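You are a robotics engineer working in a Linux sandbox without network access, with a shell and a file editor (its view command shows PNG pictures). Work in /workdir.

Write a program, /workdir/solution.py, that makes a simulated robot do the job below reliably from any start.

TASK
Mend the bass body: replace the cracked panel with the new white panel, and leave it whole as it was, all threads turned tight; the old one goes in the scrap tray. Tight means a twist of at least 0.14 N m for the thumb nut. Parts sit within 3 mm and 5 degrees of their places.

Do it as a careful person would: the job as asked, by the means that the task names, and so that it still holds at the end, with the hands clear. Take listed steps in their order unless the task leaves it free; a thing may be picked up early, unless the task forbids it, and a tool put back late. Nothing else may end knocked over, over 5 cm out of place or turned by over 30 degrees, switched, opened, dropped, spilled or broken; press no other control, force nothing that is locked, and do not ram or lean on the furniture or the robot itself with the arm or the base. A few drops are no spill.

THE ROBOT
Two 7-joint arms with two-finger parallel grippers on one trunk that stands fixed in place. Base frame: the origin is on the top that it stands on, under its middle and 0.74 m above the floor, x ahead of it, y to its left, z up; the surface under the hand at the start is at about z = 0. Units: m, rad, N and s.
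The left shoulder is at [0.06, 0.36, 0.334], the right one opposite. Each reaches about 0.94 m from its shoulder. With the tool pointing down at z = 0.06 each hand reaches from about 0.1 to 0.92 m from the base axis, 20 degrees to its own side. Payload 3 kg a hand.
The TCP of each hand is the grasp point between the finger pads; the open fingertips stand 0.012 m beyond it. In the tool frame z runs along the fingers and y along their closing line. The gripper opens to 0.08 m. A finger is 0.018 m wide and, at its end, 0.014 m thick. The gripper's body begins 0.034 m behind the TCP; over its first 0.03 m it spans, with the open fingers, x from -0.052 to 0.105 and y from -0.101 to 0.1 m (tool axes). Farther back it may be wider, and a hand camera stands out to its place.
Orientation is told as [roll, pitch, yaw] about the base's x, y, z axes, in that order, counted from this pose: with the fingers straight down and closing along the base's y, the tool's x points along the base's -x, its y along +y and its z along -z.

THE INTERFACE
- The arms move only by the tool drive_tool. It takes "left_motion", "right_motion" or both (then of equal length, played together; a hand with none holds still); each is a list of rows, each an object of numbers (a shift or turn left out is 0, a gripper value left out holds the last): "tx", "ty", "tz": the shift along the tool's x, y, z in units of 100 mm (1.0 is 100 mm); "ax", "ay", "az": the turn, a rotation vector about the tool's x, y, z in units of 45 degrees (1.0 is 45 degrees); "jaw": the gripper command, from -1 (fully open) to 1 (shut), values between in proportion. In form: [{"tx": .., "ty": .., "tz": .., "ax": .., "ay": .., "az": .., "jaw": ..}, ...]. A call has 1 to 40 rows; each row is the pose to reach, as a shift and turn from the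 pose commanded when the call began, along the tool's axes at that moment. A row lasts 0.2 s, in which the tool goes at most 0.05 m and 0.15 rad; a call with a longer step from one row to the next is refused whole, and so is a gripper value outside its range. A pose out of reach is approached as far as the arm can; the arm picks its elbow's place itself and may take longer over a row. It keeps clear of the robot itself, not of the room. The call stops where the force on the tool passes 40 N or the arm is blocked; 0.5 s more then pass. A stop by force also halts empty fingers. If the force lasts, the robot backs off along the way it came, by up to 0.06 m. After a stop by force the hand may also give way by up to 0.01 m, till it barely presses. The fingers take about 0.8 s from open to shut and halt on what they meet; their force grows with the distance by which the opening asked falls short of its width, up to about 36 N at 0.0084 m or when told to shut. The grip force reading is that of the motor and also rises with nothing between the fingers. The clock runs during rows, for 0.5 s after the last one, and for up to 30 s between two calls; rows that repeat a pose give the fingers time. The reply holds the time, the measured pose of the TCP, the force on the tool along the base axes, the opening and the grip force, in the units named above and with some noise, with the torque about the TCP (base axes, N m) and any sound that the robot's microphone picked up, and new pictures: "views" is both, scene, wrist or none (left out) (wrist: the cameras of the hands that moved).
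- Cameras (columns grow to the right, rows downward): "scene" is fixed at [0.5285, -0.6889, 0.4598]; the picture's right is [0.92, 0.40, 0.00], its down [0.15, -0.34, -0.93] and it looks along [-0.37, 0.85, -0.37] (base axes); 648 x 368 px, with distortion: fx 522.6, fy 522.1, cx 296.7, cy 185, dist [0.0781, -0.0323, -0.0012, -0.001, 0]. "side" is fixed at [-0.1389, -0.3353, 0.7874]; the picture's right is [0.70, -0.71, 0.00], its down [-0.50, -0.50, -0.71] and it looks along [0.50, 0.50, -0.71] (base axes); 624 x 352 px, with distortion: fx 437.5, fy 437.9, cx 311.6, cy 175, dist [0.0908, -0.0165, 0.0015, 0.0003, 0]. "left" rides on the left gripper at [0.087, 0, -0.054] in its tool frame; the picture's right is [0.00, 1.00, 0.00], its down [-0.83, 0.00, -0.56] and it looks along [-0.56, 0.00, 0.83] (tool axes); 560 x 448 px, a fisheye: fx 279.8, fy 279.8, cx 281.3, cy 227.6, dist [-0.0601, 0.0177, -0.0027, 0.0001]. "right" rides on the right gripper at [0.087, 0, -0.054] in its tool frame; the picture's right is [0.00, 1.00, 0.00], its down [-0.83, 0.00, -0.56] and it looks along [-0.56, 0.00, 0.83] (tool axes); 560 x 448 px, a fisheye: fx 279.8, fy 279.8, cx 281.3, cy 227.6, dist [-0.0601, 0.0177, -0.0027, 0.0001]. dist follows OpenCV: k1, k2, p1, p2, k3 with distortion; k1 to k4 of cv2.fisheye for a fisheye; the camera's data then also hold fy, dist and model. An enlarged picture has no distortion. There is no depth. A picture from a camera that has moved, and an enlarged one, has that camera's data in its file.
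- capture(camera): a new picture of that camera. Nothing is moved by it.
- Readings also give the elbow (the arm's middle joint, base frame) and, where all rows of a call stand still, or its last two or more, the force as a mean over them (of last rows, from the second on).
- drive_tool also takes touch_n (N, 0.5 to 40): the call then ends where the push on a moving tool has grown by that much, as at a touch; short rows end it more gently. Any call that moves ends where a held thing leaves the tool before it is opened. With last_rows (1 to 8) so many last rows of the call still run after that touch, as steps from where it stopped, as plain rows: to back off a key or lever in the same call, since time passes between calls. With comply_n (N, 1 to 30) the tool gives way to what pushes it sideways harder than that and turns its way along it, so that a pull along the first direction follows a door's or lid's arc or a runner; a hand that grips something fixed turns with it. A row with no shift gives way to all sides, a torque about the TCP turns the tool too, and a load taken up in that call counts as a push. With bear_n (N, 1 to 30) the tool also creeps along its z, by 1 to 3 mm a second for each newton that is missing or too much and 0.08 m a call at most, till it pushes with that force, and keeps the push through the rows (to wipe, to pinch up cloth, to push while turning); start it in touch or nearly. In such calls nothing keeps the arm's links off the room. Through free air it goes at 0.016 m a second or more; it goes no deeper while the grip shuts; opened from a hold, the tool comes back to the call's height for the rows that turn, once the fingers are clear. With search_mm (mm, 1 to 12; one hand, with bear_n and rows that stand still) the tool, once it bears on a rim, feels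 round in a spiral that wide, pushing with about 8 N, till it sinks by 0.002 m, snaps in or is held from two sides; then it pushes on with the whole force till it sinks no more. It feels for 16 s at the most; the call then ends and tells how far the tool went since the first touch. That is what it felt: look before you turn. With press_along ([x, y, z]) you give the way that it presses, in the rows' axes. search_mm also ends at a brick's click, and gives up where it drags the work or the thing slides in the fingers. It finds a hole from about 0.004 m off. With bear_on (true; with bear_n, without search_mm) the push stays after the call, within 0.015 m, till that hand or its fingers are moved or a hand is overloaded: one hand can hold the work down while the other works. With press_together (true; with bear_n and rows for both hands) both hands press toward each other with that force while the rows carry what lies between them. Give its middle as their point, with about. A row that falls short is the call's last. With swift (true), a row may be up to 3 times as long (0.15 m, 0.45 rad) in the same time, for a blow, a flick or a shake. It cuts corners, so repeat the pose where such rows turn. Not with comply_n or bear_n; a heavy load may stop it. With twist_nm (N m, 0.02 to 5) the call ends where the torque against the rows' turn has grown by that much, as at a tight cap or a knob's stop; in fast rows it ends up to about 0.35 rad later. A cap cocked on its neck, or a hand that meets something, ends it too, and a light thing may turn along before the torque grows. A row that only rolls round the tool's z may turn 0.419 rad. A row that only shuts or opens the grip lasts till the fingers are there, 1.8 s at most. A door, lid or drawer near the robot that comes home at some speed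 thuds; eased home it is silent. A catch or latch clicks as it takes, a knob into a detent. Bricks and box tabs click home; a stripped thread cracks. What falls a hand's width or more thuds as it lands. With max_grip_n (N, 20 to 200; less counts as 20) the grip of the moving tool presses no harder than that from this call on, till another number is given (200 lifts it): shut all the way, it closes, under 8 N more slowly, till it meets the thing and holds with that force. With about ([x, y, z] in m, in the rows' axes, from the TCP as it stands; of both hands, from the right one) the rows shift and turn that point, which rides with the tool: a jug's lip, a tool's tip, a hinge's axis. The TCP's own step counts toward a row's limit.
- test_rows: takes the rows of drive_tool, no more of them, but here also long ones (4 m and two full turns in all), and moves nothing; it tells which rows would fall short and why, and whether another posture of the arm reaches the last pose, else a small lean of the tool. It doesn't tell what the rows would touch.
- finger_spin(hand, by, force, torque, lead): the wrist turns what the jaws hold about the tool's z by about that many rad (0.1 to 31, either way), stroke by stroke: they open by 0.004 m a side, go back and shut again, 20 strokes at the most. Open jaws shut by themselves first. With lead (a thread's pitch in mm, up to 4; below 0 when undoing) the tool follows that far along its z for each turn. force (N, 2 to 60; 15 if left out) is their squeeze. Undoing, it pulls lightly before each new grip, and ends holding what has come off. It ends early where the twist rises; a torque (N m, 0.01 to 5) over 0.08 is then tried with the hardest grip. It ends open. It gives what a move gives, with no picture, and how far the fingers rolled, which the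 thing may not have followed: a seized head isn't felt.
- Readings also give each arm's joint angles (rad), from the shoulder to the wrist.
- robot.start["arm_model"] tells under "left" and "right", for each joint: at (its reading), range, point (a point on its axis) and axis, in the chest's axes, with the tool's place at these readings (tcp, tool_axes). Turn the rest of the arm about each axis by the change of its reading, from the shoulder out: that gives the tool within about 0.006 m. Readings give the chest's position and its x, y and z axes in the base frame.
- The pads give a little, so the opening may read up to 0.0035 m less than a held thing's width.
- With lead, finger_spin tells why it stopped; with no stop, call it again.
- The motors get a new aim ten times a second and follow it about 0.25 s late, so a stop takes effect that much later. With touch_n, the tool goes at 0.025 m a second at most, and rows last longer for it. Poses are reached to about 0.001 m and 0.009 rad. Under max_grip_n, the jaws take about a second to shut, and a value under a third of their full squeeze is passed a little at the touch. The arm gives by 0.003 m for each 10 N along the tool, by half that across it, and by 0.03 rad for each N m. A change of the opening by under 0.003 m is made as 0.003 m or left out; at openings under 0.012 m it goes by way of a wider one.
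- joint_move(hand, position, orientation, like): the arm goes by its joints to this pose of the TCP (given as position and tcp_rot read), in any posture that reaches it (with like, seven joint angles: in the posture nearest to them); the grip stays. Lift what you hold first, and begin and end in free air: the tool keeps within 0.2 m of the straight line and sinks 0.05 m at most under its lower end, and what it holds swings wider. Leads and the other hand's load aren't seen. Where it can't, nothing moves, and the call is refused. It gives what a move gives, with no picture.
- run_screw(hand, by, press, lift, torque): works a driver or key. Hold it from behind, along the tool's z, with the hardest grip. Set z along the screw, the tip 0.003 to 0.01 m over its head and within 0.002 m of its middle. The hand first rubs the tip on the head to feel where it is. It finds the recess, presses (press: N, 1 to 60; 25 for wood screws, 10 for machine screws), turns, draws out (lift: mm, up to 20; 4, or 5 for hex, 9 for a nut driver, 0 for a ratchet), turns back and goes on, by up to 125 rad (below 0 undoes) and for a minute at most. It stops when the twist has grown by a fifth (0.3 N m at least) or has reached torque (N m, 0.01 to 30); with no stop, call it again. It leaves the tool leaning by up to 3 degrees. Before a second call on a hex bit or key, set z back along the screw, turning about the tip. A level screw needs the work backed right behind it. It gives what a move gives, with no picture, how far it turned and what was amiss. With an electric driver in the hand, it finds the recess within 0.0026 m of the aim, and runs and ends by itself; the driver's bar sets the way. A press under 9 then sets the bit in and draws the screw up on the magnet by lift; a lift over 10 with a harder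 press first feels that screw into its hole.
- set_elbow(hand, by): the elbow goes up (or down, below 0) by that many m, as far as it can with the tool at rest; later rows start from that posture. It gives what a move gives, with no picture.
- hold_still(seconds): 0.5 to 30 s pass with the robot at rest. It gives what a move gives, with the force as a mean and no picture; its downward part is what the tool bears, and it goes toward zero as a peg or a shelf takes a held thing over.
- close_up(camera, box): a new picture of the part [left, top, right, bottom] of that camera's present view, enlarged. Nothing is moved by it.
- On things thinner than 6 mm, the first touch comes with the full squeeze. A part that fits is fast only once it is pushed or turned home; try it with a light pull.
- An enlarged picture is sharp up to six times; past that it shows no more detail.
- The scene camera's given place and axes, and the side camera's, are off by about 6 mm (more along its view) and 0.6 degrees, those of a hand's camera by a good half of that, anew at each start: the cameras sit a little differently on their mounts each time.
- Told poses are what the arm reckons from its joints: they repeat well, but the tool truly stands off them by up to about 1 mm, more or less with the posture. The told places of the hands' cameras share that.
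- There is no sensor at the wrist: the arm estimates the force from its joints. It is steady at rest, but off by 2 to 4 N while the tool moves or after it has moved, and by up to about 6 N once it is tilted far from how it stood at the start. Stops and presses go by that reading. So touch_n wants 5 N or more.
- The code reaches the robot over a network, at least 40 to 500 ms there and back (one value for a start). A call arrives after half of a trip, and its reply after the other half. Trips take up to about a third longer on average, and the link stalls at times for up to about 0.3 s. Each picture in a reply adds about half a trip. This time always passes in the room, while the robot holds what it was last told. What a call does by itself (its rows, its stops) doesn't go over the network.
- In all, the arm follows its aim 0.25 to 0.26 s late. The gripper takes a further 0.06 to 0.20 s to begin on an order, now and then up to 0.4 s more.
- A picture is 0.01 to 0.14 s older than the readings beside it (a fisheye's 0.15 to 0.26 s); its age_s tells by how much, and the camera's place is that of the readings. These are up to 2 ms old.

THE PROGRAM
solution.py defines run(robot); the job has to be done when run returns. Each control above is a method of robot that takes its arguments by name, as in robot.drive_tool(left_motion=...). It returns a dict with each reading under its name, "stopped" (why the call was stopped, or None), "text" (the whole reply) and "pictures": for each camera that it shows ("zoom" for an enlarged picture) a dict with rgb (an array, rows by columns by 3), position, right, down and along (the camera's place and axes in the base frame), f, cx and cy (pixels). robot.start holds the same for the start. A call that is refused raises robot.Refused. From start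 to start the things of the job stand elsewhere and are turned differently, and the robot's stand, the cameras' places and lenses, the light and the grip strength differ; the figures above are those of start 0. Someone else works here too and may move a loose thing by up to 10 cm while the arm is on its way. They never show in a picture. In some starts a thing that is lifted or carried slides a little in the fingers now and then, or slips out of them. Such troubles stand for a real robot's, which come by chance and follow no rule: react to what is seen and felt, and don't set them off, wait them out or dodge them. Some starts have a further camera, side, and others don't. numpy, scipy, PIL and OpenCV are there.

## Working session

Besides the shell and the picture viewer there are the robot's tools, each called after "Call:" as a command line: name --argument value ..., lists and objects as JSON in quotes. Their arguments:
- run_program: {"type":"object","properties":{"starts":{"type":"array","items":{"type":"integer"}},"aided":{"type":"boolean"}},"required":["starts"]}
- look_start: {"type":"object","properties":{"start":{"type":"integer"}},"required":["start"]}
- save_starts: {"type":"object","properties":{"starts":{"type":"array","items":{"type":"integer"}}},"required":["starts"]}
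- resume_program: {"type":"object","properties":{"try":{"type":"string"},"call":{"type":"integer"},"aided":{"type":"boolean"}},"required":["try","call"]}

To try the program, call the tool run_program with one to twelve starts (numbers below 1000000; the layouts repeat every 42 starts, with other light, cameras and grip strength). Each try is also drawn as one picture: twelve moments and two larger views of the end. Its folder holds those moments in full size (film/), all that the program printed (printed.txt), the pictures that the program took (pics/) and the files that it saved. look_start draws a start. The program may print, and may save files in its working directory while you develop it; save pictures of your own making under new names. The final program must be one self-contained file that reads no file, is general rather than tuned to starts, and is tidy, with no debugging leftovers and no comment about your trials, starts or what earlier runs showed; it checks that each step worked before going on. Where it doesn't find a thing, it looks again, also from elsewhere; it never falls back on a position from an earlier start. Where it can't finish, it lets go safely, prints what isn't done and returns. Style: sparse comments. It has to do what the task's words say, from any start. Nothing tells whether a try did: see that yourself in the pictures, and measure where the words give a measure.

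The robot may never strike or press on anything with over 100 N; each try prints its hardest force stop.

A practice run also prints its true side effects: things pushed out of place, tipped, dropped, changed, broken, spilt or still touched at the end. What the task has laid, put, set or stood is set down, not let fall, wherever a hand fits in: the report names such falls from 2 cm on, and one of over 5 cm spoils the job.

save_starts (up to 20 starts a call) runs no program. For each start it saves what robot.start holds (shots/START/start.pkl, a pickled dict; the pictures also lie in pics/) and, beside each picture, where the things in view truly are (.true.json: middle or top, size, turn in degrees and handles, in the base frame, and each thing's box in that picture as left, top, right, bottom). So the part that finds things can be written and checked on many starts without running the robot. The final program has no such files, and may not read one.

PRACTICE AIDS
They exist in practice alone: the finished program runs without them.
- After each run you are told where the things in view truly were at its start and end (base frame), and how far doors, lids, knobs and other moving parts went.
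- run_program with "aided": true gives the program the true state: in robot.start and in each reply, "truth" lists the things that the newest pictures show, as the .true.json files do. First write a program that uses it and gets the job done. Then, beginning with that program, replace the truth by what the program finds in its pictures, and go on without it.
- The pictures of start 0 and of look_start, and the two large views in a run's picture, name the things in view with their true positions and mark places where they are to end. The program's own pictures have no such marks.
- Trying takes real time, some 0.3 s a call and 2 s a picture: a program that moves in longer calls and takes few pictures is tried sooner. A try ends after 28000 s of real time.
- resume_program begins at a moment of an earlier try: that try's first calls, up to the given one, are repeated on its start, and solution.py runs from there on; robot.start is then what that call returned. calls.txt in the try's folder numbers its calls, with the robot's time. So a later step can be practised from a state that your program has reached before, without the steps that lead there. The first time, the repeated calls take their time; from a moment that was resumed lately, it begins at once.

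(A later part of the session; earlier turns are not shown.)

Call:
run_program --starts '[29,19,11,38,21,40,28,24,31,8,4,20]' --aided true

```text
start 29: the program ran to its end; ended at 469 s after 241 calls; force stops 0; side effects: gb plate is still touched; picture: runs/022_start29/film.png
truly, at the start (base frame, m): white panel middle [0.172, 0.241, 0.012], turned -96.0 degrees; thumb nut middle [0.204, 0.009, 0.056], turned -90.0 degrees; dome knob middle [0.204, 0.009, 0.071], turned -90.0 degrees; thumb nut middle [0.204, -0.039, 0.056], turned -90.0 degrees; dome knob middle [0.204, -0.039, 0.071], turned -90.0 degrees; thumb nut middle [0.204, -0.087, 0.056], turned -90.0 degrees; dome knob middle [0.204, -0.087, 0.071], turned -90.0 degrees; switch tip middle [0.204, -0.135, 0.067], turned -90.0 degrees; cracked panel middle [0.204, -0.063, 0.048], turned -90.0 degrees; scrap tray top [0.323, 0.256, 0.004], turned -98.0 degrees; leaflet middle [0.514, 0.306, 0.133], turned -92.0 degrees; bass body middle [0.299, -0.14, 0.038], turned -90.0 degrees; scrap tray middle [0.323, 0.256, 0.013], turned -98.0 degrees
truly, at the end (base frame, m): white panel middle [0.206, -0.061, 0.087], turned -91.0 degrees; thumb nut middle [0.29, 0.033, 0.048], turned 126.0 degrees; dome knob middle [0.341, 0.032, 0.053], turned -90.0 degrees; thumb nut middle [0.29, -0.013, 0.048], turned 129.0 degrees; dome knob middle [0.391, -0.014, 0.053], turned -90.0 degrees; thumb nut middle [0.34, -0.015, 0.048], turned 126.0 degrees; dome knob middle [0.391, -0.06, 0.053], turned -90.0 degrees; switch tip middle [0.39, -0.103, 0.054], turned -90.0 degrees; cracked panel middle [0.325, 0.257, 0.008], turned -98.0 degrees; scrap tray top [0.323, 0.256, 0.004], turned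 -98.0 degrees; bass body middle [0.3, -0.139, 0.038], turned -90.0 degrees; scrap tray middle [0.323, 0.256, 0.013], turned -98.0 degrees
Not done: the white panel is not seen well in the hand

start 19: the program ran to its end; ended at 894 s after 423 calls; force stops 0; side effects: none; picture: runs/022_start19/film.png
truly, at the start (base frame, m): white panel middle [0.173, 0.175, 0.012], turned -90.0 degrees; thumb nut middle [0.204, -0.041, 0.056], turned -90.0 degrees; dome knob middle [0.204, -0.041, 0.071], turned -90.0 degrees; thumb nut middle [0.204, -0.089, 0.056], turned -90.0 degrees; dome knob middle [0.204, -0.089, 0.071], turned -90.0 degrees; thumb nut middle [0.204, -0.137, 0.056], turned -90.0 degrees; dome knob middle [0.204, -0.137, 0.071], turned -90.0 degrees; switch tip middle [0.204, -0.185, 0.067], turned -90.0 degrees; cracked panel middle [0.204, -0.113, 0.048], turned -90.0 degrees; scrap tray top [0.265, 0.2, 0.004], turned -90.0 degrees; leaflet middle [0.52, 0.263, 0.133], turned -93.0 degrees; bass body middle [0.299, -0.19, 0.038], turned -90.0 degrees; scrap tray middle [0.265, 0.2, 0.013], turned -90.0 degrees
truly, at the end (base frame, m): white panel middle [0.206, -0.109, 0.048], turned -91.0 degrees; thumb nut middle [0.207, -0.037, 0.056], turned 113.0 degrees; dome knob middle [0.207, -0.037, 0.071], turned -91.0 degrees; thumb nut middle [0.206, -0.085, 0.056], turned 111.0 degrees; dome knob middle [0.206, -0.085, 0.071], turned -91.0 degrees; thumb nut middle [0.206, -0.133, 0.056], turned 113.0 degrees; dome knob middle [0.206, -0.133, 0.071], turned -91.0 degrees; switch tip middle [0.205, -0.181, 0.067], turned -91.0 degrees; cracked panel middle [0.266, 0.2, 0.008], turned -90.0 degrees; scrap tray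 top [0.265, 0.2, 0.004], turned -90.0 degrees; bass body middle [0.3, -0.187, 0.038], turned -91.0 degrees; patch plug middle [0.241, -0.621, 0.007], turned 132.0 degrees
Done.

start 11: the program ran to its end; ended at 1054 s after 509 calls; force stops 1, the hardest at 40 N; side effects: none; picture: runs/022_start11/film.png
truly, at the start (base frame, m): white panel middle [0.223, 0.275, 0.012], turned -90.0 degrees; thumb nut middle [0.254, 0.059, 0.056], turned -90.0 degrees; dome knob middle [0.254, 0.059, 0.071], turned -90.0 degrees; thumb nut middle [0.254, 0.011, 0.056], turned -90.0 degrees; dome knob middle [0.254, 0.011, 0.071], turned -90.0 degrees; thumb nut middle [0.254, -0.037, 0.056], turned -90.0 degrees; dome knob middle [0.254, -0.037, 0.071], turned -90.0 degrees; switch tip middle [0.254, -0.085, 0.067], turned -90.0 degrees; cracked panel middle [0.254, -0.013, 0.048], turned -90.0 degrees; scrap tray top [0.314, 0.284, 0.004], turned -89.0 degrees; leaflet middle [0.561, 0.361, 0.133], turned -90.0 degrees; scrap tray middle [0.314, 0.284, 0.013], turned -89.0 degrees; bass body middle [0.349, -0.09, 0.038], turned -90.0 degrees
truly, at the end (base frame, m): white panel middle [0.256, -0.012, 0.048], turned -90.0 degrees; thumb nut middle [0.256, 0.06, 0.056], turned 112.0 degrees; dome knob middle [0.256, 0.06, 0.071], turned -91.0 degrees; thumb nut middle [0.255, 0.012, 0.056], turned 112.0 degrees; dome knob middle [0.255, 0.012, 0.071], turned -90.0 degrees; thumb nut middle [0.255, -0.036, 0.056], turned 104.0 degrees; dome knob middle [0.255, -0.036, 0.071], turned -91.0 degrees; switch tip middle [0.44, -0.053, 0.054], turned -90.0 degrees; cracked panel middle [0.314, 0.284, 0.008], turned -88.0 degrees; scrap tray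 top [0.314, 0.284, 0.004], turned -89.0 degrees; bass body middle [0.35, -0.089, 0.038], turned -90.0 degrees; scrap tray middle [0.314, 0.284, 0.013], turned -89.0 degrees; patch plug middle [0.291, -0.521, 0.007], turned 132.0 degrees; patch plug middle [0.249, -0.521, 0.007], turned 8.0 degrees; leaflet middle [0.561, 0.361, 0.133], turned -90.0 degrees; patch lead middle [0.27, -0.638, 0.003]
Not done: the switch tip does not go onto its post

start 38: the program ran to its end; ended at 1002 s after 464 calls; force stops 0; side effects: none; picture: runs/022_start38/film.png
truly, at the start (base frame, m): white panel middle [0.173, 0.225, 0.012], turned -90.0 degrees; thumb nut middle [0.204, 0.009, 0.056], turned -90.0 degrees; dome knob middle [0.204, 0.009, 0.071], turned -90.0 degrees; thumb nut middle [0.204, -0.039, 0.056], turned -90.0 degrees; dome knob middle [0.204, -0.039, 0.071], turned -90.0 degrees; thumb nut middle [0.204, -0.087, 0.056], turned -90.0 degrees; dome knob middle [0.204, -0.087, 0.071], turned -90.0 degrees; switch tip middle [0.204, -0.135, 0.067], turned -90.0 degrees; cracked panel middle [0.204, -0.063, 0.048], turned -90.0 degrees; scrap tray top [0.341, 0.241, 0.004], turned -93.0 degrees; leaflet middle [0.516, 0.311, 0.133], turned -89.0 degrees; scrap tray middle [0.341, 0.241, 0.013], turned -93.0 degrees; bass body middle [0.299, -0.14, 0.038], turned -90.0 degrees
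truly, at the end (base frame, m): white panel middle [0.205, -0.058, 0.048], turned -91.0 degrees; thumb nut middle [0.207, 0.014, 0.056], turned 117.0 degrees; dome knob middle [0.207, 0.014, 0.071], turned -91.0 degrees; thumb nut middle [0.206, -0.034, 0.056], turned 113.0 degrees; dome knob middle [0.206, -0.034, 0.071], turned -91.0 degrees; thumb nut middle [0.205, -0.082, 0.056], turned 113.0 degrees; dome knob middle [0.205, -0.082, 0.071], turned -91.0 degrees; switch tip middle [0.204, -0.13, 0.067], turned -91.0 degrees; cracked panel middle [0.341, 0.242, 0.008], turned -92.0 degrees; scrap tray top [0.341, 0.241, 0.004], turned -93.0 degrees; bass body middle [0.299, -0.137, 0.038], turned -91.0 degrees; patch plug middle [0.241, -0.571, 0.007], turned 132.0 degrees; patch plug middle [0.199, -0.571, 0.007], turned 8.0 degrees
Done.

start 21: the program ran to its end; ended at 957 s after 430 calls; force stops 0; side effects: none; picture: runs/022_start21/film.png
truly, at the start (base frame, m): white panel middle [0.224, 0.277, 0.012], turned -91.0 degrees; thumb nut middle [0.254, 0.059, 0.056], turned -90.0 degrees; dome knob middle [0.254, 0.059, 0.071], turned -90.0 degrees; thumb nut middle [0.254, 0.011, 0.056], turned -90.0 degrees; dome knob middle [0.254, 0.011, 0.071], turned -90.0 degrees; thumb nut middle [0.254, -0.037, 0.056], turned -90.0 degrees; dome knob middle [0.254, -0.037, 0.071], turned -90.0 degrees; switch tip middle [0.254, -0.085, 0.067], turned -90.0 degrees; cracked panel middle [0.254, -0.013, 0.048], turned -90.0 degrees; scrap tray top [0.321, 0.295, 0.004], turned -86.0 degrees; leaflet middle [0.567, 0.367, 0.133], turned -93.0 degrees; scrap tray middle [0.321, 0.295, 0.013], turned -86.0 degrees; bass body middle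 [0.349, -0.09, 0.038], turned -90.0 degrees
truly, at the end (base frame, m): white panel middle [0.254, -0.011, 0.048], turned -90.0 degrees; thumb nut middle [0.255, 0.061, 0.056], turned 114.0 degrees; dome knob middle [0.255, 0.061, 0.071], turned -91.0 degrees; thumb nut middle [0.254, 0.013, 0.056], turned 113.0 degrees; dome knob middle [0.254, 0.013, 0.071], turned -90.0 degrees; thumb nut middle [0.254, -0.035, 0.056], turned 109.0 degrees; dome knob middle [0.254, -0.035, 0.071], turned -90.0 degrees; switch tip middle [0.254, -0.083, 0.067], turned -90.0 degrees; cracked panel middle [0.321, 0.295, 0.008], turned -86.0 degrees; scrap tray top [0.321, 0.295, 0.004], turned -86.0 degrees; bass body middle [0.349, -0.088, 0.038], turned -90.0 degrees; patch plug middle [0.291, -0.521, 0.007], turned 132.0 degrees; patch plug middle [0.249, -0.521, 0.007], turned 8.0 degrees; patch lead middle [0.27, -0.638, 0.003]; power plug middle [0.207, -0.528, 0.006], turned 8.0 degrees
Done.

start 40: the program ran to its end; ended at 986 s after 479 calls; force stops 0; side effects: none; picture: runs/022_start40/film.png
truly, at the start (base frame, m): white panel middle [0.223, 0.275, 0.012], turned -90.0 degrees; thumb nut middle [0.254, 0.059, 0.056], turned -90.0 degrees; dome knob middle [0.254, 0.059, 0.071], turned -90.0 degrees; thumb nut middle [0.254, 0.011, 0.056], turned -90.0 degrees; dome knob middle [0.254, 0.011, 0.071], turned -90.0 degrees; thumb nut middle [0.254, -0.037, 0.056], turned -90.0 degrees; dome knob middle [0.254, -0.037, 0.071], turned -90.0 degrees; switch tip middle [0.254, -0.085, 0.067], turned -90.0 degrees; cracked panel middle [0.254, -0.013, 0.048], turned -90.0 degrees; scrap tray top [0.36, 0.332, 0.004], turned -97.0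 degrees; leaflet middle [0.566, 0.361, 0.133], turned -93.0 degrees; scrap tray middle [0.36, 0.332, 0.013], turned -97.0 degrees; bass body middle [0.349, -0.09, 0.038], turned -90.0 degrees
truly, at the end (base frame, m): white panel middle [0.255, -0.01, 0.048], turned -91.0 degrees; thumb nut middle [0.256, 0.062, 0.056], turned 116.0 degrees; dome knob middle [0.256, 0.062, 0.071], turned -90.0 degrees; thumb nut middle [0.255, 0.014, 0.056], turned 108.0 degrees; dome knob middle [0.255, 0.014, 0.071], turned -91.0 degrees; thumb nut middle [0.255, -0.034, 0.056], turned 111.0 degrees; dome knob middle [0.255, -0.034, 0.071], turned -90.0 degrees; switch tip middle [0.44, -0.052, 0.054], turned -91.0 degrees; cracked panel middle [0.362, 0.334, 0.008], turned -97.0 degrees; scrap tray top [0.36, 0.332, 0.004], turned -97.0 degrees; bass body middle [0.349, -0.088, 0.038], turned -91.0 degrees; patch plug middle [0.291, -0.521, 0.007], turned 132.0 degrees; patch plug middle [0.249, -0.521, 0.007], turned 8.0 degrees; scrap tray middle [0.36, 0.332, 0.013], turned -97.0 degrees; patch lead middle [0.27, -0.638, 0.003]; leaflet middle [0.566, 0.361, 0.133], turned -93.0 degrees
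Not done: the switch tip does not go onto its post

start 28: the program ran to its end; ended at 405 s after 189 calls; force stops 1, the hardest at 40 N; side effects: gb cracked is still touched; picture: runs/022_start28/film.png
truly, at the start (base frame, m): white panel middle [0.223, 0.125, 0.012], turned -90.0 degrees; thumb nut middle [0.254, -0.091, 0.056], turned -90.0 degrees; dome knob middle [0.254, -0.091, 0.071], turned -90.0 degrees; thumb nut middle [0.254, -0.139, 0.056], turned -90.0 degrees; dome knob middle [0.254, -0.139, 0.071], turned -90.0 degrees; thumb nut middle [0.254, -0.187, 0.056], turned -90.0 degrees; dome knob middle [0.254, -0.187, 0.071], turned -90.0 degrees; switch tip middle [0.254, -0.235, 0.067], turned -90.0 degrees; cracked panel middle [0.254, -0.163, 0.048], turned -90.0 degrees; scrap tray top [0.316, 0.131, 0.004], turned -90.0 degrees; leaflet middle [0.558, 0.21, 0.133], turned -89.0 degrees; scrap tray middle [0.316, 0.131, 0.013], turned -90.0 degrees; bass body middle [0.349, -0.24, 0.038], turned -90.0 degrees; patch plug middle [0.291, -0.671, 0.007], turned 132.0 degrees
truly, at the end (base frame, m): white panel middle [0.223, 0.125, 0.012], turned -90.0 degrees; thumb nut middle [0.34, -0.066, 0.048], turned 127.0 degrees; dome knob middle [0.391, -0.068, 0.053], turned -90.0 degrees; thumb nut middle [0.341, -0.112, 0.048], turned 125.0 degrees; dome knob middle [0.44, -0.114, 0.053], turned -91.0 degrees; thumb nut middle [0.391, -0.113, 0.048], turned 134.0 degrees; dome knob middle [0.44, -0.157, 0.053], turned -90.0 degrees; switch tip middle [0.439, -0.203, 0.054], turned -90.0 degrees; cracked panel middle [0.255, -0.162, 0.048], turned -90.0 degrees; scrap tray top [0.316, 0.131, 0.004], turned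 -90.0 degrees; bass body middle [0.35, -0.239, 0.038], turned -90.0 degrees; scrap tray middle [0.316, 0.131, 0.013], turned -90.0 degrees
Not done: the right hand met something

start 24: the program ran to its end; ended at 893 s after 414 calls; force stops 0; side effects: none; picture: runs/022_start24/film.png
truly, at the start (base frame, m): white panel middle [0.223, 0.125, 0.012], turned -90.0 degrees; thumb nut middle [0.254, -0.091, 0.056], turned -90.0 degrees; dome knob middle [0.254, -0.091, 0.071], turned -90.0 degrees; thumb nut middle [0.254, -0.139, 0.056], turned -90.0 degrees; dome knob middle [0.254, -0.139, 0.071], turned -90.0 degrees; thumb nut middle [0.254, -0.187, 0.056], turned -90.0 degrees; dome knob middle [0.254, -0.187, 0.071], turned -90.0 degrees; switch tip middle [0.254, -0.235, 0.067], turned -90.0 degrees; cracked panel middle [0.254, -0.163, 0.048], turned -90.0 degrees; scrap tray top [0.322, 0.16, 0.004], turned -93.0 degrees; leaflet middle [0.571, 0.213, 0.133], turned -89.0 degrees; bass body middle [0.349, -0.24, 0.038], turned -90.0 degrees; scrap tray middle [0.322, 0.16, 0.013], turned -93.0 degrees; patch plug middle [0.291, -0.671, 0.007], turned 132.0 degrees; patch plug middle [0.249, -0.671, 0.007], turned 8.0 degrees; power plug middle [0.207, -0.678, 0.006], turned 8.0 degrees
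truly, at the end (base frame, m): white panel middle [0.258, -0.16, 0.048], turned -91.0 degrees; thumb nut middle [0.258, -0.088, 0.056], turned 114.0 degrees; dome knob middle [0.258, -0.088, 0.071], turned -92.0 degrees; thumb nut middle [0.257, -0.136, 0.056], turned 113.0 degrees; dome knob middle [0.257, -0.136, 0.071], turned -91.0 degrees; thumb nut middle [0.256, -0.184, 0.056], turned 110.0 degrees; dome knob middle [0.256, -0.184, 0.071], turned -91.0 degrees; switch tip middle [0.256, -0.232, 0.067], turned -91.0 degrees; cracked panel middle [0.32, 0.16, 0.008], turned -93.0 degrees; scrap tray top [0.322, 0.16, 0.004], turned -93.0 degrees; bass body middle [0.351, -0.238, 0.038], turned -91.0 degrees; patch plug middle [0.291, -0.671, 0.007], turned 132.0 degrees
Done.

start 31: the program ran to its end; ended at 1045 s after 436 calls; force stops 0; side effects: none; picture: runs/022_start31/film.png
truly, at the start (base frame, m): white panel middle [0.273, 0.125, 0.012], turned -90.0 degrees; thumb nut middle [0.304, -0.091, 0.056], turned -90.0 degrees; dome knob middle [0.304, -0.091, 0.071], turned -90.0 degrees; thumb nut middle [0.304, -0.139, 0.056], turned -90.0 degrees; dome knob middle [0.304, -0.139, 0.071], turned -90.0 degrees; thumb nut middle [0.304, -0.187, 0.056], turned -90.0 degrees; dome knob middle [0.304, -0.187, 0.071], turned -90.0 degrees; switch tip middle [0.304, -0.235, 0.067], turned -90.0 degrees; cracked panel middle [0.304, -0.163, 0.048], turned -90.0 degrees; scrap tray top [0.426, 0.184, 0.004], turned -76.0 degrees; leaflet middle [0.627, 0.21, 0.133], turned -90.0 degrees; scrap tray middle [0.426, 0.184, 0.013], turned -76.0 degrees; bass body middle [0.399, -0.24, 0.038], turned -90.0 degrees
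truly, at the end (base frame, m): white panel middle [0.308, -0.158, 0.048], turned -91.0 degrees; thumb nut middle [0.308, -0.086, 0.056], turned 112.0 degrees; dome knob middle [0.308, -0.086, 0.071], turned -91.0 degrees; thumb nut middle [0.307, -0.134, 0.056], turned 112.0 degrees; dome knob middle [0.307, -0.134, 0.071], turned -91.0 degrees; thumb nut middle [0.306, -0.182, 0.056], turned 107.0 degrees; dome knob middle [0.306, -0.182, 0.071], turned -92.0 degrees; switch tip middle [0.305, -0.23, 0.067], turned -91.0 degrees; cracked panel middle [0.427, 0.186, 0.008], turned -76.0 degrees; scrap tray top [0.426, 0.184, 0.004], turned -76.0 degrees; bass body middle [0.4, -0.237, 0.038], turned -91.0 degrees; patch plug middle [0.341, -0.671, 0.007], turned 132.0 degrees; patch plug middle [0.299, -0.671, 0.007], turned 8.0 degrees; power plug middle [0.257, -0.678, 0.006], turned 8.0 degrees
Done.

start 8: the program ran to its end; ended at 925 s after 423 calls; force stops 0; side effects: none; picture: runs/022_start8/film.png
truly, at the start (base frame, m): white panel middle [0.223, 0.175, 0.012], turned -90.0 degrees; thumb nut middle [0.254, -0.041, 0.056], turned -90.0 degrees; dome knob middle [0.254, -0.041, 0.071], turned -90.0 degrees; thumb nut middle [0.254, -0.089, 0.056], turned -90.0 degrees; dome knob middle [0.254, -0.089, 0.071], turned -90.0 degrees; thumb nut middle [0.254, -0.137, 0.056], turned -90.0 degrees; dome knob middle [0.254, -0.137, 0.071], turned -90.0 degrees; switch tip middle [0.254, -0.185, 0.067], turned -90.0 degrees; cracked panel middle [0.254, -0.113, 0.048], turned -90.0 degrees; scrap tray top [0.365, 0.216, 0.004], turned -108.0 degrees; leaflet middle [0.577, 0.26, 0.133], turned -90.0 degrees; scrap tray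 middle [0.365, 0.216, 0.013], turned -108.0 degrees; bass body middle [0.349, -0.19, 0.038], turned -90.0 degrees
truly, at the end (base frame, m): white panel middle [0.256, -0.11, 0.048], turned -91.0 degrees; thumb nut middle [0.258, -0.038, 0.056], turned 114.0 degrees; dome knob middle [0.258, -0.038, 0.071], turned -91.0 degrees; thumb nut middle [0.257, -0.086, 0.056], turned 112.0 degrees; dome knob middle [0.257, -0.086, 0.071], turned -91.0 degrees; thumb nut middle [0.256, -0.134, 0.056], turned 112.0 degrees; dome knob middle [0.256, -0.134, 0.071], turned -91.0 degrees; switch tip middle [0.255, -0.182, 0.067], turned -91.0 degrees; cracked panel middle [0.366, 0.215, 0.008], turned -108.0 degrees; scrap tray top [0.365, 0.216, 0.004], turned -108.0 degrees; bass body middle [0.35, -0.188, 0.038], turned -91.0 degrees; patch plug middle [0.291, -0.621, 0.007], turned 132.0 degrees; patch plug middle [0.249, -0.621, 0.007], turned 8.0 degrees
Done.

start 4: the program ran to its end; ended at 960 s after 399 calls; force stops 0; side effects: none; picture: runs/022_start4/film.png
truly, at the start (base frame, m): white panel middle [0.27, 0.226, 0.012], turned -97.0 degrees; thumb nut middle [0.304, 0.009, 0.056], turned -90.0 degrees; dome knob middle [0.304, 0.009, 0.071], turned -90.0 degrees; thumb nut middle [0.304, -0.039, 0.056], turned -90.0 degrees; dome knob middle [0.304, -0.039, 0.071], turned -90.0 degrees; thumb nut middle [0.304, -0.087, 0.056], turned -90.0 degrees; dome knob middle [0.304, -0.087, 0.071], turned -90.0 degrees; switch tip middle [0.304, -0.135, 0.067], turned -90.0 degrees; cracked panel middle [0.304, -0.063, 0.048], turned -90.0 degrees; scrap tray top [0.431, 0.233, 0.004], turned -92.0 degrees; leaflet middle [0.627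, 0.31, 0.133], turned -90.0 degrees; scrap tray middle [0.431, 0.233, 0.013], turned -92.0 degrees; bass body middle [0.399, -0.14, 0.038], turned -90.0 degrees
truly, at the end (base frame, m): white panel middle [0.305, -0.058, 0.048], turned -91.0 degrees; thumb nut middle [0.306, 0.013, 0.056], turned 113.0 degrees; dome knob middle [0.306, 0.013, 0.071], turned -91.0 degrees; thumb nut middle [0.305, -0.035, 0.056], turned 114.0 degrees; dome knob middle [0.305, -0.035, 0.071], turned -91.0 degrees; thumb nut middle [0.305, -0.083, 0.056], turned 111.0 degrees; dome knob middle [0.305, -0.083, 0.071], turned -91.0 degrees; switch tip middle [0.304, -0.131, 0.067], turned -91.0 degrees; cracked panel middle [0.43, 0.235, 0.008], turned -92.0 degrees; scrap tray top [0.431, 0.233, 0.004], turned -92.0 degrees; bass body middle [0.399, -0.137, 0.038], turned -91.0 degrees; patch plug middle [0.341, -0.571, 0.007], turned 132.0 degrees; patch plug middle [0.299, -0.571, 0.007], turned 8.0 degrees; power plug middle [0.257, -0.578, 0.006], turned 8.0 degrees; patch lead middle [0.32, -0.688, 0.003]; power plug middle [0.215, -0.578, 0.006], turned 98.0 degrees
Done.

start 20: the program ran to its end; ended at 1292 s after 539 calls; force stops 1, the hardest at 40 N; side effects: none; picture: runs/022_start20/film.png
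truly, at the start (base frame, m): white panel middle [0.273, 0.225, 0.012], turned -90.0 degrees; thumb nut middle [0.304, 0.009, 0.056], turned -90.0 degrees; dome knob middle [0.304, 0.009, 0.071], turned -90.0 degrees; thumb nut middle [0.304, -0.039, 0.056], turned -90.0 degrees; dome knob middle [0.304, -0.039, 0.071], turned -90.0 degrees; thumb nut middle [0.304, -0.087, 0.056], turned -90.0 degrees; dome knob middle [0.304, -0.087, 0.071], turned -90.0 degrees; switch tip middle [0.304, -0.135, 0.067], turned -90.0 degrees; cracked panel middle [0.304, -0.063, 0.048], turned -90.0 degrees; scrap tray top [0.386, 0.269, 0.004], turned -76.0 degrees; leaflet middle [0.624, 0.321, 0.133], turned -90.0 degrees; bass body middle [0.399, -0.14, 0.038], turned -90.0 degrees; scrap tray middle [0.386, 0.269, 0.013], turned -76.0 degrees
truly, at the end (base frame, m): white panel middle [0.308, -0.058, 0.048], turned -91.0 degrees; thumb nut middle [0.309, 0.014, 0.056], turned 100.0 degrees; dome knob middle [0.309, 0.014, 0.071], turned -91.0 degrees; thumb nut middle [0.308, -0.034, 0.056], turned 114.0 degrees; dome knob middle [0.308, -0.034, 0.071], turned -92.0 degrees; thumb nut middle [0.307, -0.082, 0.056], turned 112.0 degrees; dome knob middle [0.307, -0.082, 0.071], turned -91.0 degrees; switch tip middle [0.306, -0.13, 0.067], turned -92.0 degrees; cracked panel middle [0.388, 0.27, 0.008], turned -76.0 degrees; scrap tray top [0.386, 0.269, 0.004], turned -76.0 degrees; bass body middle [0.401, -0.137, 0.038], turned -91.0 degrees; patch plug middle [0.341, -0.571, 0.007], turned 132.0 degrees; patch plug middle [0.299, -0.571, 0.007], turned 8.0 degrees; power plug middle [0.257, -0.578, 0.006], turned 8.0 degrees; patch lead middle [0.32, -0.688, 0.003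]; power plug middle [0.215, -0.578, 0.006], turned 98.0 degrees
Done.
```

```bash
cd /workdir && for s in 29 19 11 38 21 40 28 24 31 8 4 20; do echo "== $s: $(grep -h "TROUBLE\|THREAD\|INSERT\|TWIST" runs/022_start$s/log.txt | sed 's/THREAD //; s/thumb nut /n/; s/dome knob /k/; s/switch tip/tip/' | awk '{ if ($1 ~ /^(n[0-9]|k[0-9]|tip)$/) printf "%s:%s/%s ", $1,$2,$3; else printf "[%s] ", $0}')"; done
```

```text
== 29: [TROUBLE scrap_old_panel a part slipped from the fingers] [TROUBLE fit_new_panel the white panel is not seen well in the hand] 
== 19: [INSERT (0, 0) 0.0023] n3:0/0.0748 n2:0/0.0725 n1:0/0.0731 k3:0/0.0776 k2:0/0.0851 k2:0.0015/0.0864 k2:-0.0015/0.0786 k1:0/0.084 k1:0.0015/0.0855 k1:-0.0015/0.0799 tip:0/0.0809 
== 11: [INSERT (0, 0) 0.0005] [TROUBLE put_on the left hand met something] n3:0/0.0735 n2:0/0.0736 n1:0/0.0871 n1:0.0015/0.0888 n1:-0.0015/0.0744 k3:0/0.0782 k2:0/0.0785 k1:0/0.0871 k1:0.0015/0.0881 k1:-0.0015/0.0778 tip:0/0.082 tip:0.0015/0.0838 tip:-0.0015/0.0819 tip:0.003/0.0836 tip:-0.003/0.0837 [TROUBLE put_on the tip does not go onto its post] tip:0/0.0824 tip:0.0015/0.0822 tip:-0.0015/0.0821 tip:0.003/0.0836 tip:-0.003/0.0838 [TROUBLE put_on the tip does not go onto its post] tip:0/0.0817 tip:0.0015/0.0827 tip:-0.0015/0.0819 tip:0.003/0.0836 tip:-0.003/0.0817 [TROUBLE put_on the tip does not go onto its post] 
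== 38: [TROUBLE take_off a part slipped from the fingers] [TROUBLE scrap_old_panel a part slipped from the fingers] [INSERT (0, 0) 0.0005] n3:0/0.0774 n2:0/0.0741 n1:0/0.076 k3:0/0.0779 k2:0/0.0849 k2:0.0015/0.0856 k2:-0.0015/0.0862 k2:0.003/0.0874 k2:-0.003/0.0873 [TROUBLE put_on the k2 does not go onto its post] k2:0/0.0786 k1:0/0.0849 k1:0.0015/0.0858 k1:-0.0015/0.0789 tip:0/0.0782 
== 21: [INSERT (0, 0) 0.0008] n3:0/0.0736 n2:0/0.073 n1:0/0.0734 k3:0/0.0846 k3:0.0015/0.0866 k3:-0.0015/0.0834 k3:0.003/0.0872 k3:-0.003/0.0875 [TROUBLE put_on the k3 does not go onto its post] k3:0/0.0778 k2:0/0.0777 k1:0/0.0778 tip:0/0.0781 
== 40: [INSERT (0, 0) 0.0014] n3:0/0.0746 n2:0/0.0746 n1:0/0.0735 k3:0/0.0782 k2:0/0.0778 k1:0/0.0779 tip:0/0.0819 tip:0.0015/0.0819 tip:-0.0015/0.0834 tip:0.003/0.0826 tip:-0.003/0.0838 [TROUBLE put_on the tip does not go onto its post] tip:0/0.0811 tip:0.0015/0.0822 tip:-0.0015/0.0827 tip:0.003/0.083 tip:-0.003/0.0844 [TROUBLE put_on the tip does not go onto its post] tip:0/0.0823 tip:0.0015/0.0823 tip:-0.0015/0.0841 tip:0.003/0.083 tip:-0.003/0.084 [TROUBLE put_on the tip does not go onto its post] 
== 28: [TROUBLE scrap_old_panel the right hand met something] 
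== 24: [TROUBLE take_off a part slipped from the fingers] [INSERT (0, 0) 0.0177] [INSERT (0, 0) 0.0008] n3:0/0.0733 n2:0/0.0729 n1:0/0.0723 k3:0/0.0783 k2:0/0.0777 k1:0/0.0805 tip:0/0.0762 
== 31: [INSERT (0, 0) -0.0002] n3:0/0.0729 n2:0/0.0734 n1:0/0.0728 [TWIST] k3:0/0.0848 k3:0.0015/0.085 k3:-0.0015/0.0862 k3:0.003/0.0865 k3:-0.003/0.0875 [TROUBLE put_on the k3 does not go onto its post] k3:0/0.0781 k2:0/0.0784 k1:0/0.0781 tip:0/0.0808 
== 8: [INSERT (0, 0) 0.0006] n3:0/0.0733 n2:0/0.0732 n1:0/0.0736 k3:0/0.0833 k3:0.0015/0.085 k3:-0.0015/0.0837 k3:0.003/0.0875 k3:-0.003/0.0875 [TROUBLE put_on the k3 does not go onto its post] k3:0/0.0778 k2:0/0.0784 k1:0/0.0781 tip:0/0.078 
== 4: [INSERT (0, 0) 0.0008] n3:0/0.0745 n2:0/0.0734 n1:0/0.0736 k3:0/0.0783 k2:0/0.078 k1:0/0.078 tip:0/0.0806 
== 20: [INSERT (0, 0) 0.0005] [TROUBLE put_on the left hand met something] n3:0/0.0752 [TWIST] n2:0/0.0738 n1:0/0.0736 [TWIST] k3:0/0.0778 k2:0/0.0863 k2:0.0015/0.0867 k2:-0.0015/0.0864 k2:0.003/0.0871 k2:-0.003/0.0886 [TROUBLE put_on the k2 does not go onto its post] k2:0/0.0793 k1:0/0.082 k1:0.0015/0.0863 k1:-0.0015/0.0869 k1:0.003/0.0876 k1:-0.003/0.0887 [TROUBLE put_on the k1 does not go onto its post] k1:0/0.0865 k1:0.0015/0.0852 k1:-0.0015/0.0857 k1:0.003/0.0881 k1:-0.003/0.0882 [TROUBLE put_on the k1 does not go onto its post] k1:0/0.0791 tip:0/0.0818 tip:0.0015/0.0816 tip:-0.0015/0.0838 tip:0.003/0.0835 tip:-0.003/0.0836 [TROUBLE put_on the tip does not go onto its post] tip:0/0.0789 
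```

```bash
cd /workdir && f=runs/022_start8/log.txt; L=$(grep -n "THREAD dome knob 3" $f | head -1 | cut -d: -f1); sed -n "$((L-19)),$((L+48))p" $f | cut -c1-230 | sed 's/stopped in row.*the  *//'
```

```text
  #327 t787.5 l [0.2557, -0.1341, 0.1205] [-3.758, -0.001, -0.004] F [-1.3, 0.0, 1.3] Mz 0.02 op 0.0333 0.1   
  #328 t789.3 l [0.2573, -0.1341, 0.1204] [-1.58, -0.006, 0.0] F [-3.4, -1.5, -0.9] Mz -0.01 op 0.0333 0.0   
  #329 t790.7 l [0.2554, -0.1738, 0.1193] [-1.59, -0.002, 0.002] F [-2.1, 1.0, 1.3] Mz -0.08 op 0.0333 0.2 wrist   
SEE watch white panel [0.257, -0.1098, 0.048] yaw 88.9 tilt 0 sure 0.97 sw 0.2 err [1.0, 0.2, 0.0] true yaw -91.0 tilt 0
  #330 t792.1 l [0.2562, -0.1239, 0.1196] [-1.595, 0.002, -0.0] F [-1.8, -1.8, 1.4] Mz 0.09 op 0.0333 0.1 wrist   
SEE fitted thumb nut [0.2568, -0.1333, 0.0573] yaw 0.0 tilt 0 sure 0.61 sw 0.04 err [0.8, 0.7, 1.3] true yaw 112.0 tilt 0
  #331 t794.0 l [0.3884, -0.1058, 0.1196] [-1.595, 0.002, -0.0] F [-2.2, -0.1, 0.3] Mz 0.09 op 0.0333 0.1 wrist   
SEE inspect1 dome knob [0.3933, -0.0182, 0.053] yaw 0.0 tilt 0 sure 0.84 sw -0.13 err [0.3, -0.2, 0.0] true yaw -91.0 tilt 0
  #332 t795.6 l [0.3931, -0.0183, 0.1203] [-1.594, 0.002, -0.002] F [-1.4, -1.9, -0.5] Mz 0.11 op 0.0333 0.1 wrist   
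SEE inspect2 dome knob [0.3931, -0.0181, 0.0524] yaw 0.0 tilt 0 sure 0.82 sw -0.08 err [0.1, -0.1, -0.6] true yaw -91.0 tilt 0
  #333 t796.6 l [0.3927, -0.0179, 0.0965] [-1.595, 0.002, -0.0] F [-0.4, 0.1, 0.6] Mz 0.04 op 0.0333 0.1   
  #334 t797.6 l [0.3926, -0.0182, 0.0728] [-1.586, -0.0, -0.002] F [-2.1, 1.3, 0.7] Mz 0.12 op 0.0333 0.0   
  #335 t799.0 l [0.3935, -0.0187, 0.0575] [-1.586, -0.0, -0.002] F [-1.2, 0.6, 1.2] Mz 0.19 op 0.0333 0.0 10   
  #336 t800.2 l [0.3934, -0.0188, 0.0575] [-1.586, -0.0, -0.002] F [-1.0, 0.4, 1.8] Mz 0.18 op 0.0195 42.8   
  #337 t801.5 l [0.3935, -0.0183, 0.097] [-1.586, -0.0, -0.002] F [-0.8, 0.1, 1.1] Mz 0.1 op 0.0195 42.7   HELD dome knob [0, -1, 4] y-91 t1
  #338 t803.5 l [0.2578, -0.0761, 0.0977] [-1.592, -0.002, 0.002] F [-1.0, -0.9, 1.0] Mz 0.04 op 0.0195 43.1 wrist   HELD dome knob [0, 0, 5] y-91 t1
SEE watch white panel [0.2567, -0.1104, 0.048] yaw 88.9 tilt 0 sure 1.0 sw 0.24 err [0.7, -0.4, 0.0] true yaw -91.0 tilt 0
  #339 t804.7 l [0.2584, -0.0378, 0.094] [-1.592, 0.0, 0.002] F [1.1, -1.0, -0.8] Mz 0.13 op 0.0195 42.7   HELD dome knob [1, 0, 5] y-91 t1
  #340 t806.9 l [0.258, -0.0384, 0.0833] [-1.592, 0.0, 0.002] F [-1.3, -1.8, 1.0] Mz -0.05 op 0.0195 43.3 6 c  HELD dome knob [0, 0, 4] y-91 
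THREAD dome knob 3 0 0.0833 0.081
  #341 t807.7 l [0.2581, -0.0382, 0.0938] [-1.592, -0.002, 0.002] F [-0.8, 0.2, 0.4] Mz 0.05 op 0.0195 43.0   HELD dome knob [0, 0, 5] y-91 t1
  #342 t808.7 l [0.2579, -0.0397, 0.0937] [-1.592, -0.002, 0.002] F [0.0, -1.0, 0.2] Mz 0.0 op 0.0195 43.0   HELD dome knob [1, 0, 5] y-91 t1
  #343 t810.7 l [0.258, -0.0391, 0.085] [-1.592, 0.0, 0.002] F [-0.8, -1.5, 0.6] Mz 0.09 op 0.0195 43.2 6 c  HELD dome knob [0, 0, 5] y-91 t1
THREAD dome knob 3 0.0015 0.085 0.081
  #344 t811.5 l [0.258, -0.0391, 0.094] [-1.592, -0.002, 0.002] F [-1.9, -0.6, -0.7] Mz 0.1 op 0.0195 42.6   HELD dome knob [1, 0, 5] y-91 t1
  #345 t812.4 l [0.2579, -0.037, 0.094] [-1.592, 0.0, 0.002] F [-1.9, -0.5, 2.1] Mz 0.0 op 0.0195 42.3   HELD dome knob [1, 0, 4] y-91 t1
  #346 t814.7 l [0.2576, -0.0381, 0.0837] [-1.593, -0.002, 0.002] F [-2.7, -3.6, -0.1] Mz 0.12 op 0.0195 43.3 6 c  HELD dome knob [1, 0, 5] y
THREAD dome knob 3 -0.0015 0.0837 0.081
  #347 t815.5 l [0.2582, -0.0371, 0.0933] [-1.594, 0.005, -0.005] F [-0.7, -1.5, -0.4] Mz 0.07 op 0.0195 43.1   HELD dome knob [1, 0, 4] y-91 t1
  #348 t816.5 l [0.2584, -0.0409, 0.0934] [-1.592, 0.005, -0.005] F [-1.2, -1.3, 1.3] Mz 0.08 op 0.0195 42.9   HELD dome knob [1, 0, 4] y-91 t1
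  #349 t818.2 l [0.2579, -0.0414, 0.0875] [-1.592, -0.002, 0.002] F [-0.9, -0.3, 1.9] Mz 0.16 op 0.0195 43.7 6 c  HELD dome knob [0, 0, 4] y-
THREAD dome knob 3 0.003 0.0875 0.081
  #350 t819.0 l [0.2577, -0.0412, 0.0942] [-1.592, -0.002, 0.002] F [-2.0, 0.1, -0.2] Mz 0.17 op 0.0195 43.2   HELD dome knob [0, 0, 4] y-91 t1
  #351 t820.0 l [0.2579, -0.0349, 0.0937] [-1.592, -0.002, 0.002] F [-0.5, -0.3, 0.3] Mz 0.14 op 0.0195 43.0   HELD dome knob [1, 0, 5] y-91 t1
  #352 t821.7 l [0.2581, -0.035, 0.0875] [-1.592, -0.002, 0.002] F [-1.0, -1.3, 0.7] Mz 0.04 op 0.0195 43.0 6 c  HELD dome knob [1, 0, 4] y-9
THREAD dome knob 3 -0.003 0.0875 0.081
  #353 t822.5 l [0.2577, -0.0353, 0.094] [-1.583, 0.005, -0.005] F [-1.5, -1.2, 0.8] Mz 0.04 op 0.0195 42.6   HELD dome knob [1, 0, 5] y-91 t1
TROUBLE put_on the dome knob 3 does not go onto its post
  #354 t823.2 l [0.2583, -0.035, 0.0968] [-1.592, -0.002, 0.002] F [-1.8, -0.4, 1.7] Mz -0.03 op 0.0195 43.2   HELD dome knob [1, 0, 5] y-91 t1
  #355 t824.6 l [0.3936, -0.0173, 0.0972] [-1.587, -0.002, 0.0] F [-0.2, 0.3, 0.6] Mz 0.16 op 0.0195 43.3   HELD dome knob [0, -1, 4] y-91 t1
  #356 t825.4 l [0.3934, -0.0175, 0.074] [-1.587, 0.0, 0.0] F [-2.4, -2.2, 0.2] Mz 0.07 op 0.0195 42.9   HELD dome knob [0, 0, 4] y-91 t1
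  #357 t828.2 l [0.3938, -0.0186, 0.0575] [-1.587, 0.0, 0.0] F [-1.9, -0.9, 0.9] Mz 0.15 op 0.0195 43.2 5 HELD dome knob [1, 0, 5] y-91 t1
  #358 t829.2 l [0.3929, -0.0178, 0.0575] [-1.587, 0.0, 0.0] F [-0.7, -1.1, 1.4] Mz 0.12 op 0.0335 0.0   
  #359 t830.6 l [0.3932, -0.0179, 0.1201] [-1.587, 0.0, 0.0] F [-1.8, -0.9, 1.9] Mz -0.07 op 0.0335 0.0 wrist   
SEE stood dome knob [0.3938, -0.0172, 0.053] yaw 0.0 tilt 0 sure 0.88 sw -0.03 err [0.8, 0.8, 0.0] true yaw -91.0 tilt 0
  #360 t831.6 l [0.3932, -0.0179, 0.12] [-1.595, 0.0, 0.0] F [-0.7, -0.5, 3.0] Mz -0.09 op 0.0416 0.1   
  #361 t832.4 l [0.3932, -0.0179, 0.12] [-1.595, 0.0, 0.0] F [-0.6, -0.4, 2.9] Mz -0.09 op 0.0416 0.1   
  #362 t834.0 l [0.3921, -0.1044, 0.1198] [-1.588, 0.002, -0.0] F [-1.8, -0.8, 1.6] Mz 0.03 op 0.0335 0.0 wrist   
SEE inspect1 dome knob [0.3938, -0.0179, 0.053] yaw 0.0 tilt 0 sure 0.91 sw -0.16 err [0.8, 0.1, 0.0] true yaw -91.0 tilt 0
  #363 t835.6 l [0.3939, -0.0175, 0.1204] [-1.588, 0.002, -0.0] F [-0.3, -1.8, 0.4] Mz 0.1 op 0.0335 0.0 wrist   
SEE inspect2 dome knob [0.3938, -0.0179, 0.0527] yaw 0.0 tilt 0 sure 0.92 sw -0.05 err [0.8, 0.1, -0.3] true yaw -91.0 tilt 0
  #364 t836.4 l [0.3937, -0.018, 0.0966] [-1.588, 0.002, -0.0] F [-2.4, -2.3, 0.9] Mz 0.06 op 0.0335 0.1   
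  #365 t837.4 l [0.3936, -0.0178, 0.0727] [-1.59, 0.002, -0.0] F [-1.4, -0.7, -0.1] Mz 0.07 op 0.0335 0.1   
  #366 t838.8 l [0.394, -0.0182, 0.0574] [-1.588, 0.002, -0.0] F [-2.0, -0.9, 0.6] Mz -0.03 op 0.0335 0.1 10   
  #367 t839.8 l [0.3939, -0.0182, 0.0575] [-1.588, 0.002, -0.0] F [-1.9, -0.9, 0.8] Mz -0.03 op 0.0195 43.2   
  #368 t840.9 l [0.3939, -0.0182, 0.0974] [-1.588, 0.002, -0.0] F [-0.7, -2.7, 1.4] Mz 0.13 op 0.0195 42.6   HELD dome knob [0, 0, 4] y-91 t0
  #369 t842.9 l [0.2571, -0.0771, 0.0971] [-1.595, -0.003, 0.0] F [-0.9, -1.2, 1.2] Mz 0.06 op 0.0195 42.7 wrist   HELD dome knob [0, 0, 4] y-91 t0
SEE watch white panel [0.2567, -0.1099, 0.048] yaw 88.9 tilt 0 sure 1.0 sw 0.22 err [0.7, 0.1, 0.0] true yaw -91.0 tilt 0
  #370 t844.2 l [0.2587, -0.0372, 0.094] [-1.595, -0.003, 0.0] F [-0.2, -0.9, -0.2] Mz 0.07 op 0.0195 43.3   HELD dome knob [0, -1, 5] y-91 t0
  #371 t846.5 l [0.2579, -0.0378, 0.0778] [-1.595, -0.003, 0.001] F [-2.0, -1.3, 0.7] Mz -0.02 op 0.0195 42.8 6   HELD dome knob [1, 0, 4] y-91 t0
THREAD dome knob 3 0 0.0778 0.081
  #372 t848.4 l [0.2578, -0.0381, 0.0753] [-1.595, -0.003, 0.0] F [-0.4, -0.1, -0.3] Mz 0.08 op 0.0195 43.1 22 c ['heard: snap'] HELD dome kn
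  #373 t849.4 l [0.2584, -0.0373, 0.0752] [-1.586, -0.004, 0.0] F [-2.8, -1.4, 2.1] Mz 0.01 op 0.0335 0.0   
  #374 t850.4 l [0.2582, -0.0373, 0.12] [-1.587, 0.005, -0.002] F [-1.9, -0.5, -0.1] Mz 0.07 op 0.0335 0.1   
  #375 t851.7 l [0.2569, -0.0768, 0.12] [-1.587, 0.007, -0.002] F [-1.8, -2.4, 0.3] Mz 0.07 op 0.0335 0.0 wrist   
SEE watch white panel [0.2566, -0.1098, 0.048] yaw 88.8 tilt 0 sure 1.0 sw 0.21 err [0.6, 0.2, 0.0] true yaw -91.0 tilt 0
  #376 t853.2 l [0.2585, -0.0274, 0.1199] [-1.588, 0.004, -0.002] F [-0.5, -2.0, 1.0] Mz 0.07 op 0.0335 0.0 wrist   
SEE fitted dome knob [0.258, -0.0367, 0.0719] yaw 0.0 tilt 0 sure 0.93 sw 0.01 err [0.0, 1.3, 0.9] true yaw -91.0 tilt 0
```

```bash
cd /workdir && f=runs/022_start40/log.txt; L=$(grep -n "THREAD switch tip" $f | head -1 | cut -d: -f1); sed -n "$((L-16)),$((L+16))p" $f | cut -c1-230 | sed 's/stopped in row.*the  *//'
```

```text
  #383 t855.9 l [0.2545, -0.0242, 0.1197] [-1.59, 0.002, 0.002] F [1.4, -2.7, 1.1] Mz -0.07 op 0.0338 0.1 wrist   
SEE fitted dome knob [0.255, -0.0342, 0.072] yaw 0.0 tilt 0 sure 0.98 sw 0.12 err [-0.0, -0.2, 1.0] true yaw -90.0 tilt 0
  #384 t858.4 l [0.4388, -0.1404, 0.1202] [-1.59, 0.002, 0.002] F [-0.2, -0.5, 1.5] Mz -0.12 op 0.0258 0.1 wrist   
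SEE inspect1 switch tip [0.4398, -0.0526, 0.054] yaw 0.0 tilt 0 sure 1.0 sw 0.16 err [-0.2, -0.6, 0.0] true yaw -91.0 tilt 0
  #385 t860.1 l [0.4396, -0.0526, 0.1208] [-1.583, 0.002, 0.002] F [0.4, -1.2, 0.4] Mz -0.08 op 0.0258 0.0 wrist   
SEE inspect2 switch tip [0.4398, -0.0526, 0.0543] yaw 0.0 tilt 0 sure 0.97 sw 0.1 err [-0.2, -0.6, 0.3] true yaw -91.0 tilt 0
  #386 t861.0 l [0.4401, -0.0531, 0.097] [-1.583, 0.003, 0.002] F [-1.5, -0.9, 0.6] Mz -0.05 op 0.0258 0.0   
  #387 t862.0 l [0.4404, -0.0526, 0.0734] [-1.583, 0.002, 0.002] F [0.2, -0.6, 0.9] Mz 0.0 op 0.0258 0.0   
  #388 t863.3 l [0.4393, -0.0525, 0.0581] [-1.583, 0.003, 0.002] F [1.3, -1.2, 0.9] Mz -0.05 op 0.0258 0.1 10   
  #389 t864.5 l [0.4396, -0.0524, 0.0584] [-1.581, -0.002, -0.005] F [0.9, -0.9, 0.4] Mz -0.11 op 0.0131 32.0   
  #390 t865.7 l [0.4395, -0.0523, 0.0976] [-1.581, -0.002, -0.005] F [0.7, -1.0, 0.8] Mz -0.16 op 0.0129 31.9   HELD switch tip [0, -1, 5] y-91 t1
  #391 t867.9 l [0.2539, -0.1216, 0.0972] [-1.588, -0.003, 0.002] F [2.2, 0.0, 0.1] Mz -0.09 op 0.0129 32.1 wrist   HELD switch tip [1, 0, 4] y-91 t1
SEE watch white panel [0.2556, -0.0101, 0.048] yaw 89.3 tilt 0 sure 1.0 sw 0.44 err [0.6, -0.1, 0.0] true yaw -91.0 tilt 0
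  #392 t869.2 l [0.254, -0.0812, 0.0938] [-1.588, -0.003, 0.002] F [1.7, -1.2, 1.2] Mz 0.02 op 0.0129 31.7   HELD switch tip [0, 0, 4] y-91 t1
  #393 t870.4 l [0.2545, -0.0818, 0.0936] [-1.579, -0.002, -0.007] F [1.4, -0.9, 1.6] Mz -0.11 op 0.0129 31.6   HELD switch tip [1, -1, 4] y-91 t1
  #394 t872.6 l [0.2545, -0.0827, 0.0819] [-1.579, -0.002, -0.007] F [0.8, -1.4, 2.4] Mz -0.05 op 0.0129 32.0 6 c  HELD switch tip [1, 0, 4] 
THREAD switch tip 0 0.0819 0.081
  #395 t873.4 l [0.2546, -0.0816, 0.0939] [-1.589, 0.005, 0.003] F [1.9, -0.1, 1.8] Mz -0.16 op 0.0129 31.8   HELD switch tip [1, -1, 4] y-91 t1
  #396 t874.4 l [0.2549, -0.0833, 0.0939] [-1.589, 0.005, 0.003] F [1.8, 0.3, 2.2] Mz -0.08 op 0.0129 31.8   HELD switch tip [0, 0, 4] y-91 t1
  #397 t876.7 l [0.255, -0.0833, 0.0819] [-1.581, 0.0, 0.002] F [1.2, -1.3, 2.7] Mz -0.07 op 0.0129 32.3 6 c  HELD switch tip [0, 0, 4] y-91 
THREAD switch tip 0.0015 0.0819 0.081
  #398 t877.5 l [0.2546, -0.0829, 0.0937] [-1.581, 0.0, 0.003] F [1.1, -1.0, 1.3] Mz -0.13 op 0.0129 32.3   HELD switch tip [1, 0, 4] y-91 t1
  #399 t878.5 l [0.2547, -0.0798, 0.0937] [-1.581, 0.0, 0.002] F [1.5, -1.5, 2.6] Mz -0.18 op 0.0129 32.0   HELD switch tip [1, 0, 5] y-91 t1
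  #400 t880.6 l [0.2549, -0.0807, 0.0834] [-1.581, 0.0, 0.002] F [2.0, -0.8, 3.9] Mz 0.01 op 0.0129 32.2 6 c  HELD switch tip [1, 0, 4] y-91 
THREAD switch tip -0.0015 0.0834 0.081
  #401 t881.4 l [0.2547, -0.0799, 0.0938] [-1.581, 0.0, 0.003] F [2.6, -0.9, -0.1] Mz -0.13 op 0.0129 31.4   HELD switch tip [1, 0, 4] y-91 t1
  #402 t882.4 l [0.2547, -0.0851, 0.0943] [-1.581, 0.0, 0.002] F [2.1, -0.1, 0.4] Mz -0.11 op 0.0129 32.2   HELD switch tip [1, 0, 4] y-91 t1
  #403 t884.5 l [0.2549, -0.0845, 0.0826] [-1.581, 0.0, 0.002] F [1.8, -0.3, 2.6] Mz -0.15 op 0.0129 31.4 6 c  HELD switch tip [1, 0, 5] y-91
THREAD switch tip 0.003 0.0826 0.081
  #404 t885.3 l [0.2546, -0.0848, 0.0945] [-1.581, 0.002, -0.005] F [1.0, -1.0, 0.6] Mz -0.11 op 0.0129 32.5   HELD switch tip [1, 0, 5] y-91 t1
  #405 t886.3 l [0.2543, -0.0783, 0.0943] [-1.581, 0.002, -0.007] F [0.6, -3.0, 0.9] Mz -0.05 op 0.0129 32.4   HELD switch tip [0, 0, 4] y-91 t1
  #406 t888.5 l [0.2554, -0.0785, 0.0838] [-1.592, 0.0, 0.002] F [1.0, -1.2, 1.1] Mz 0.0 op 0.0129 31.6 6 c  HELD switch tip [0, 0, 4] y-91 t
THREAD switch tip -0.003 0.0838 0.081
```

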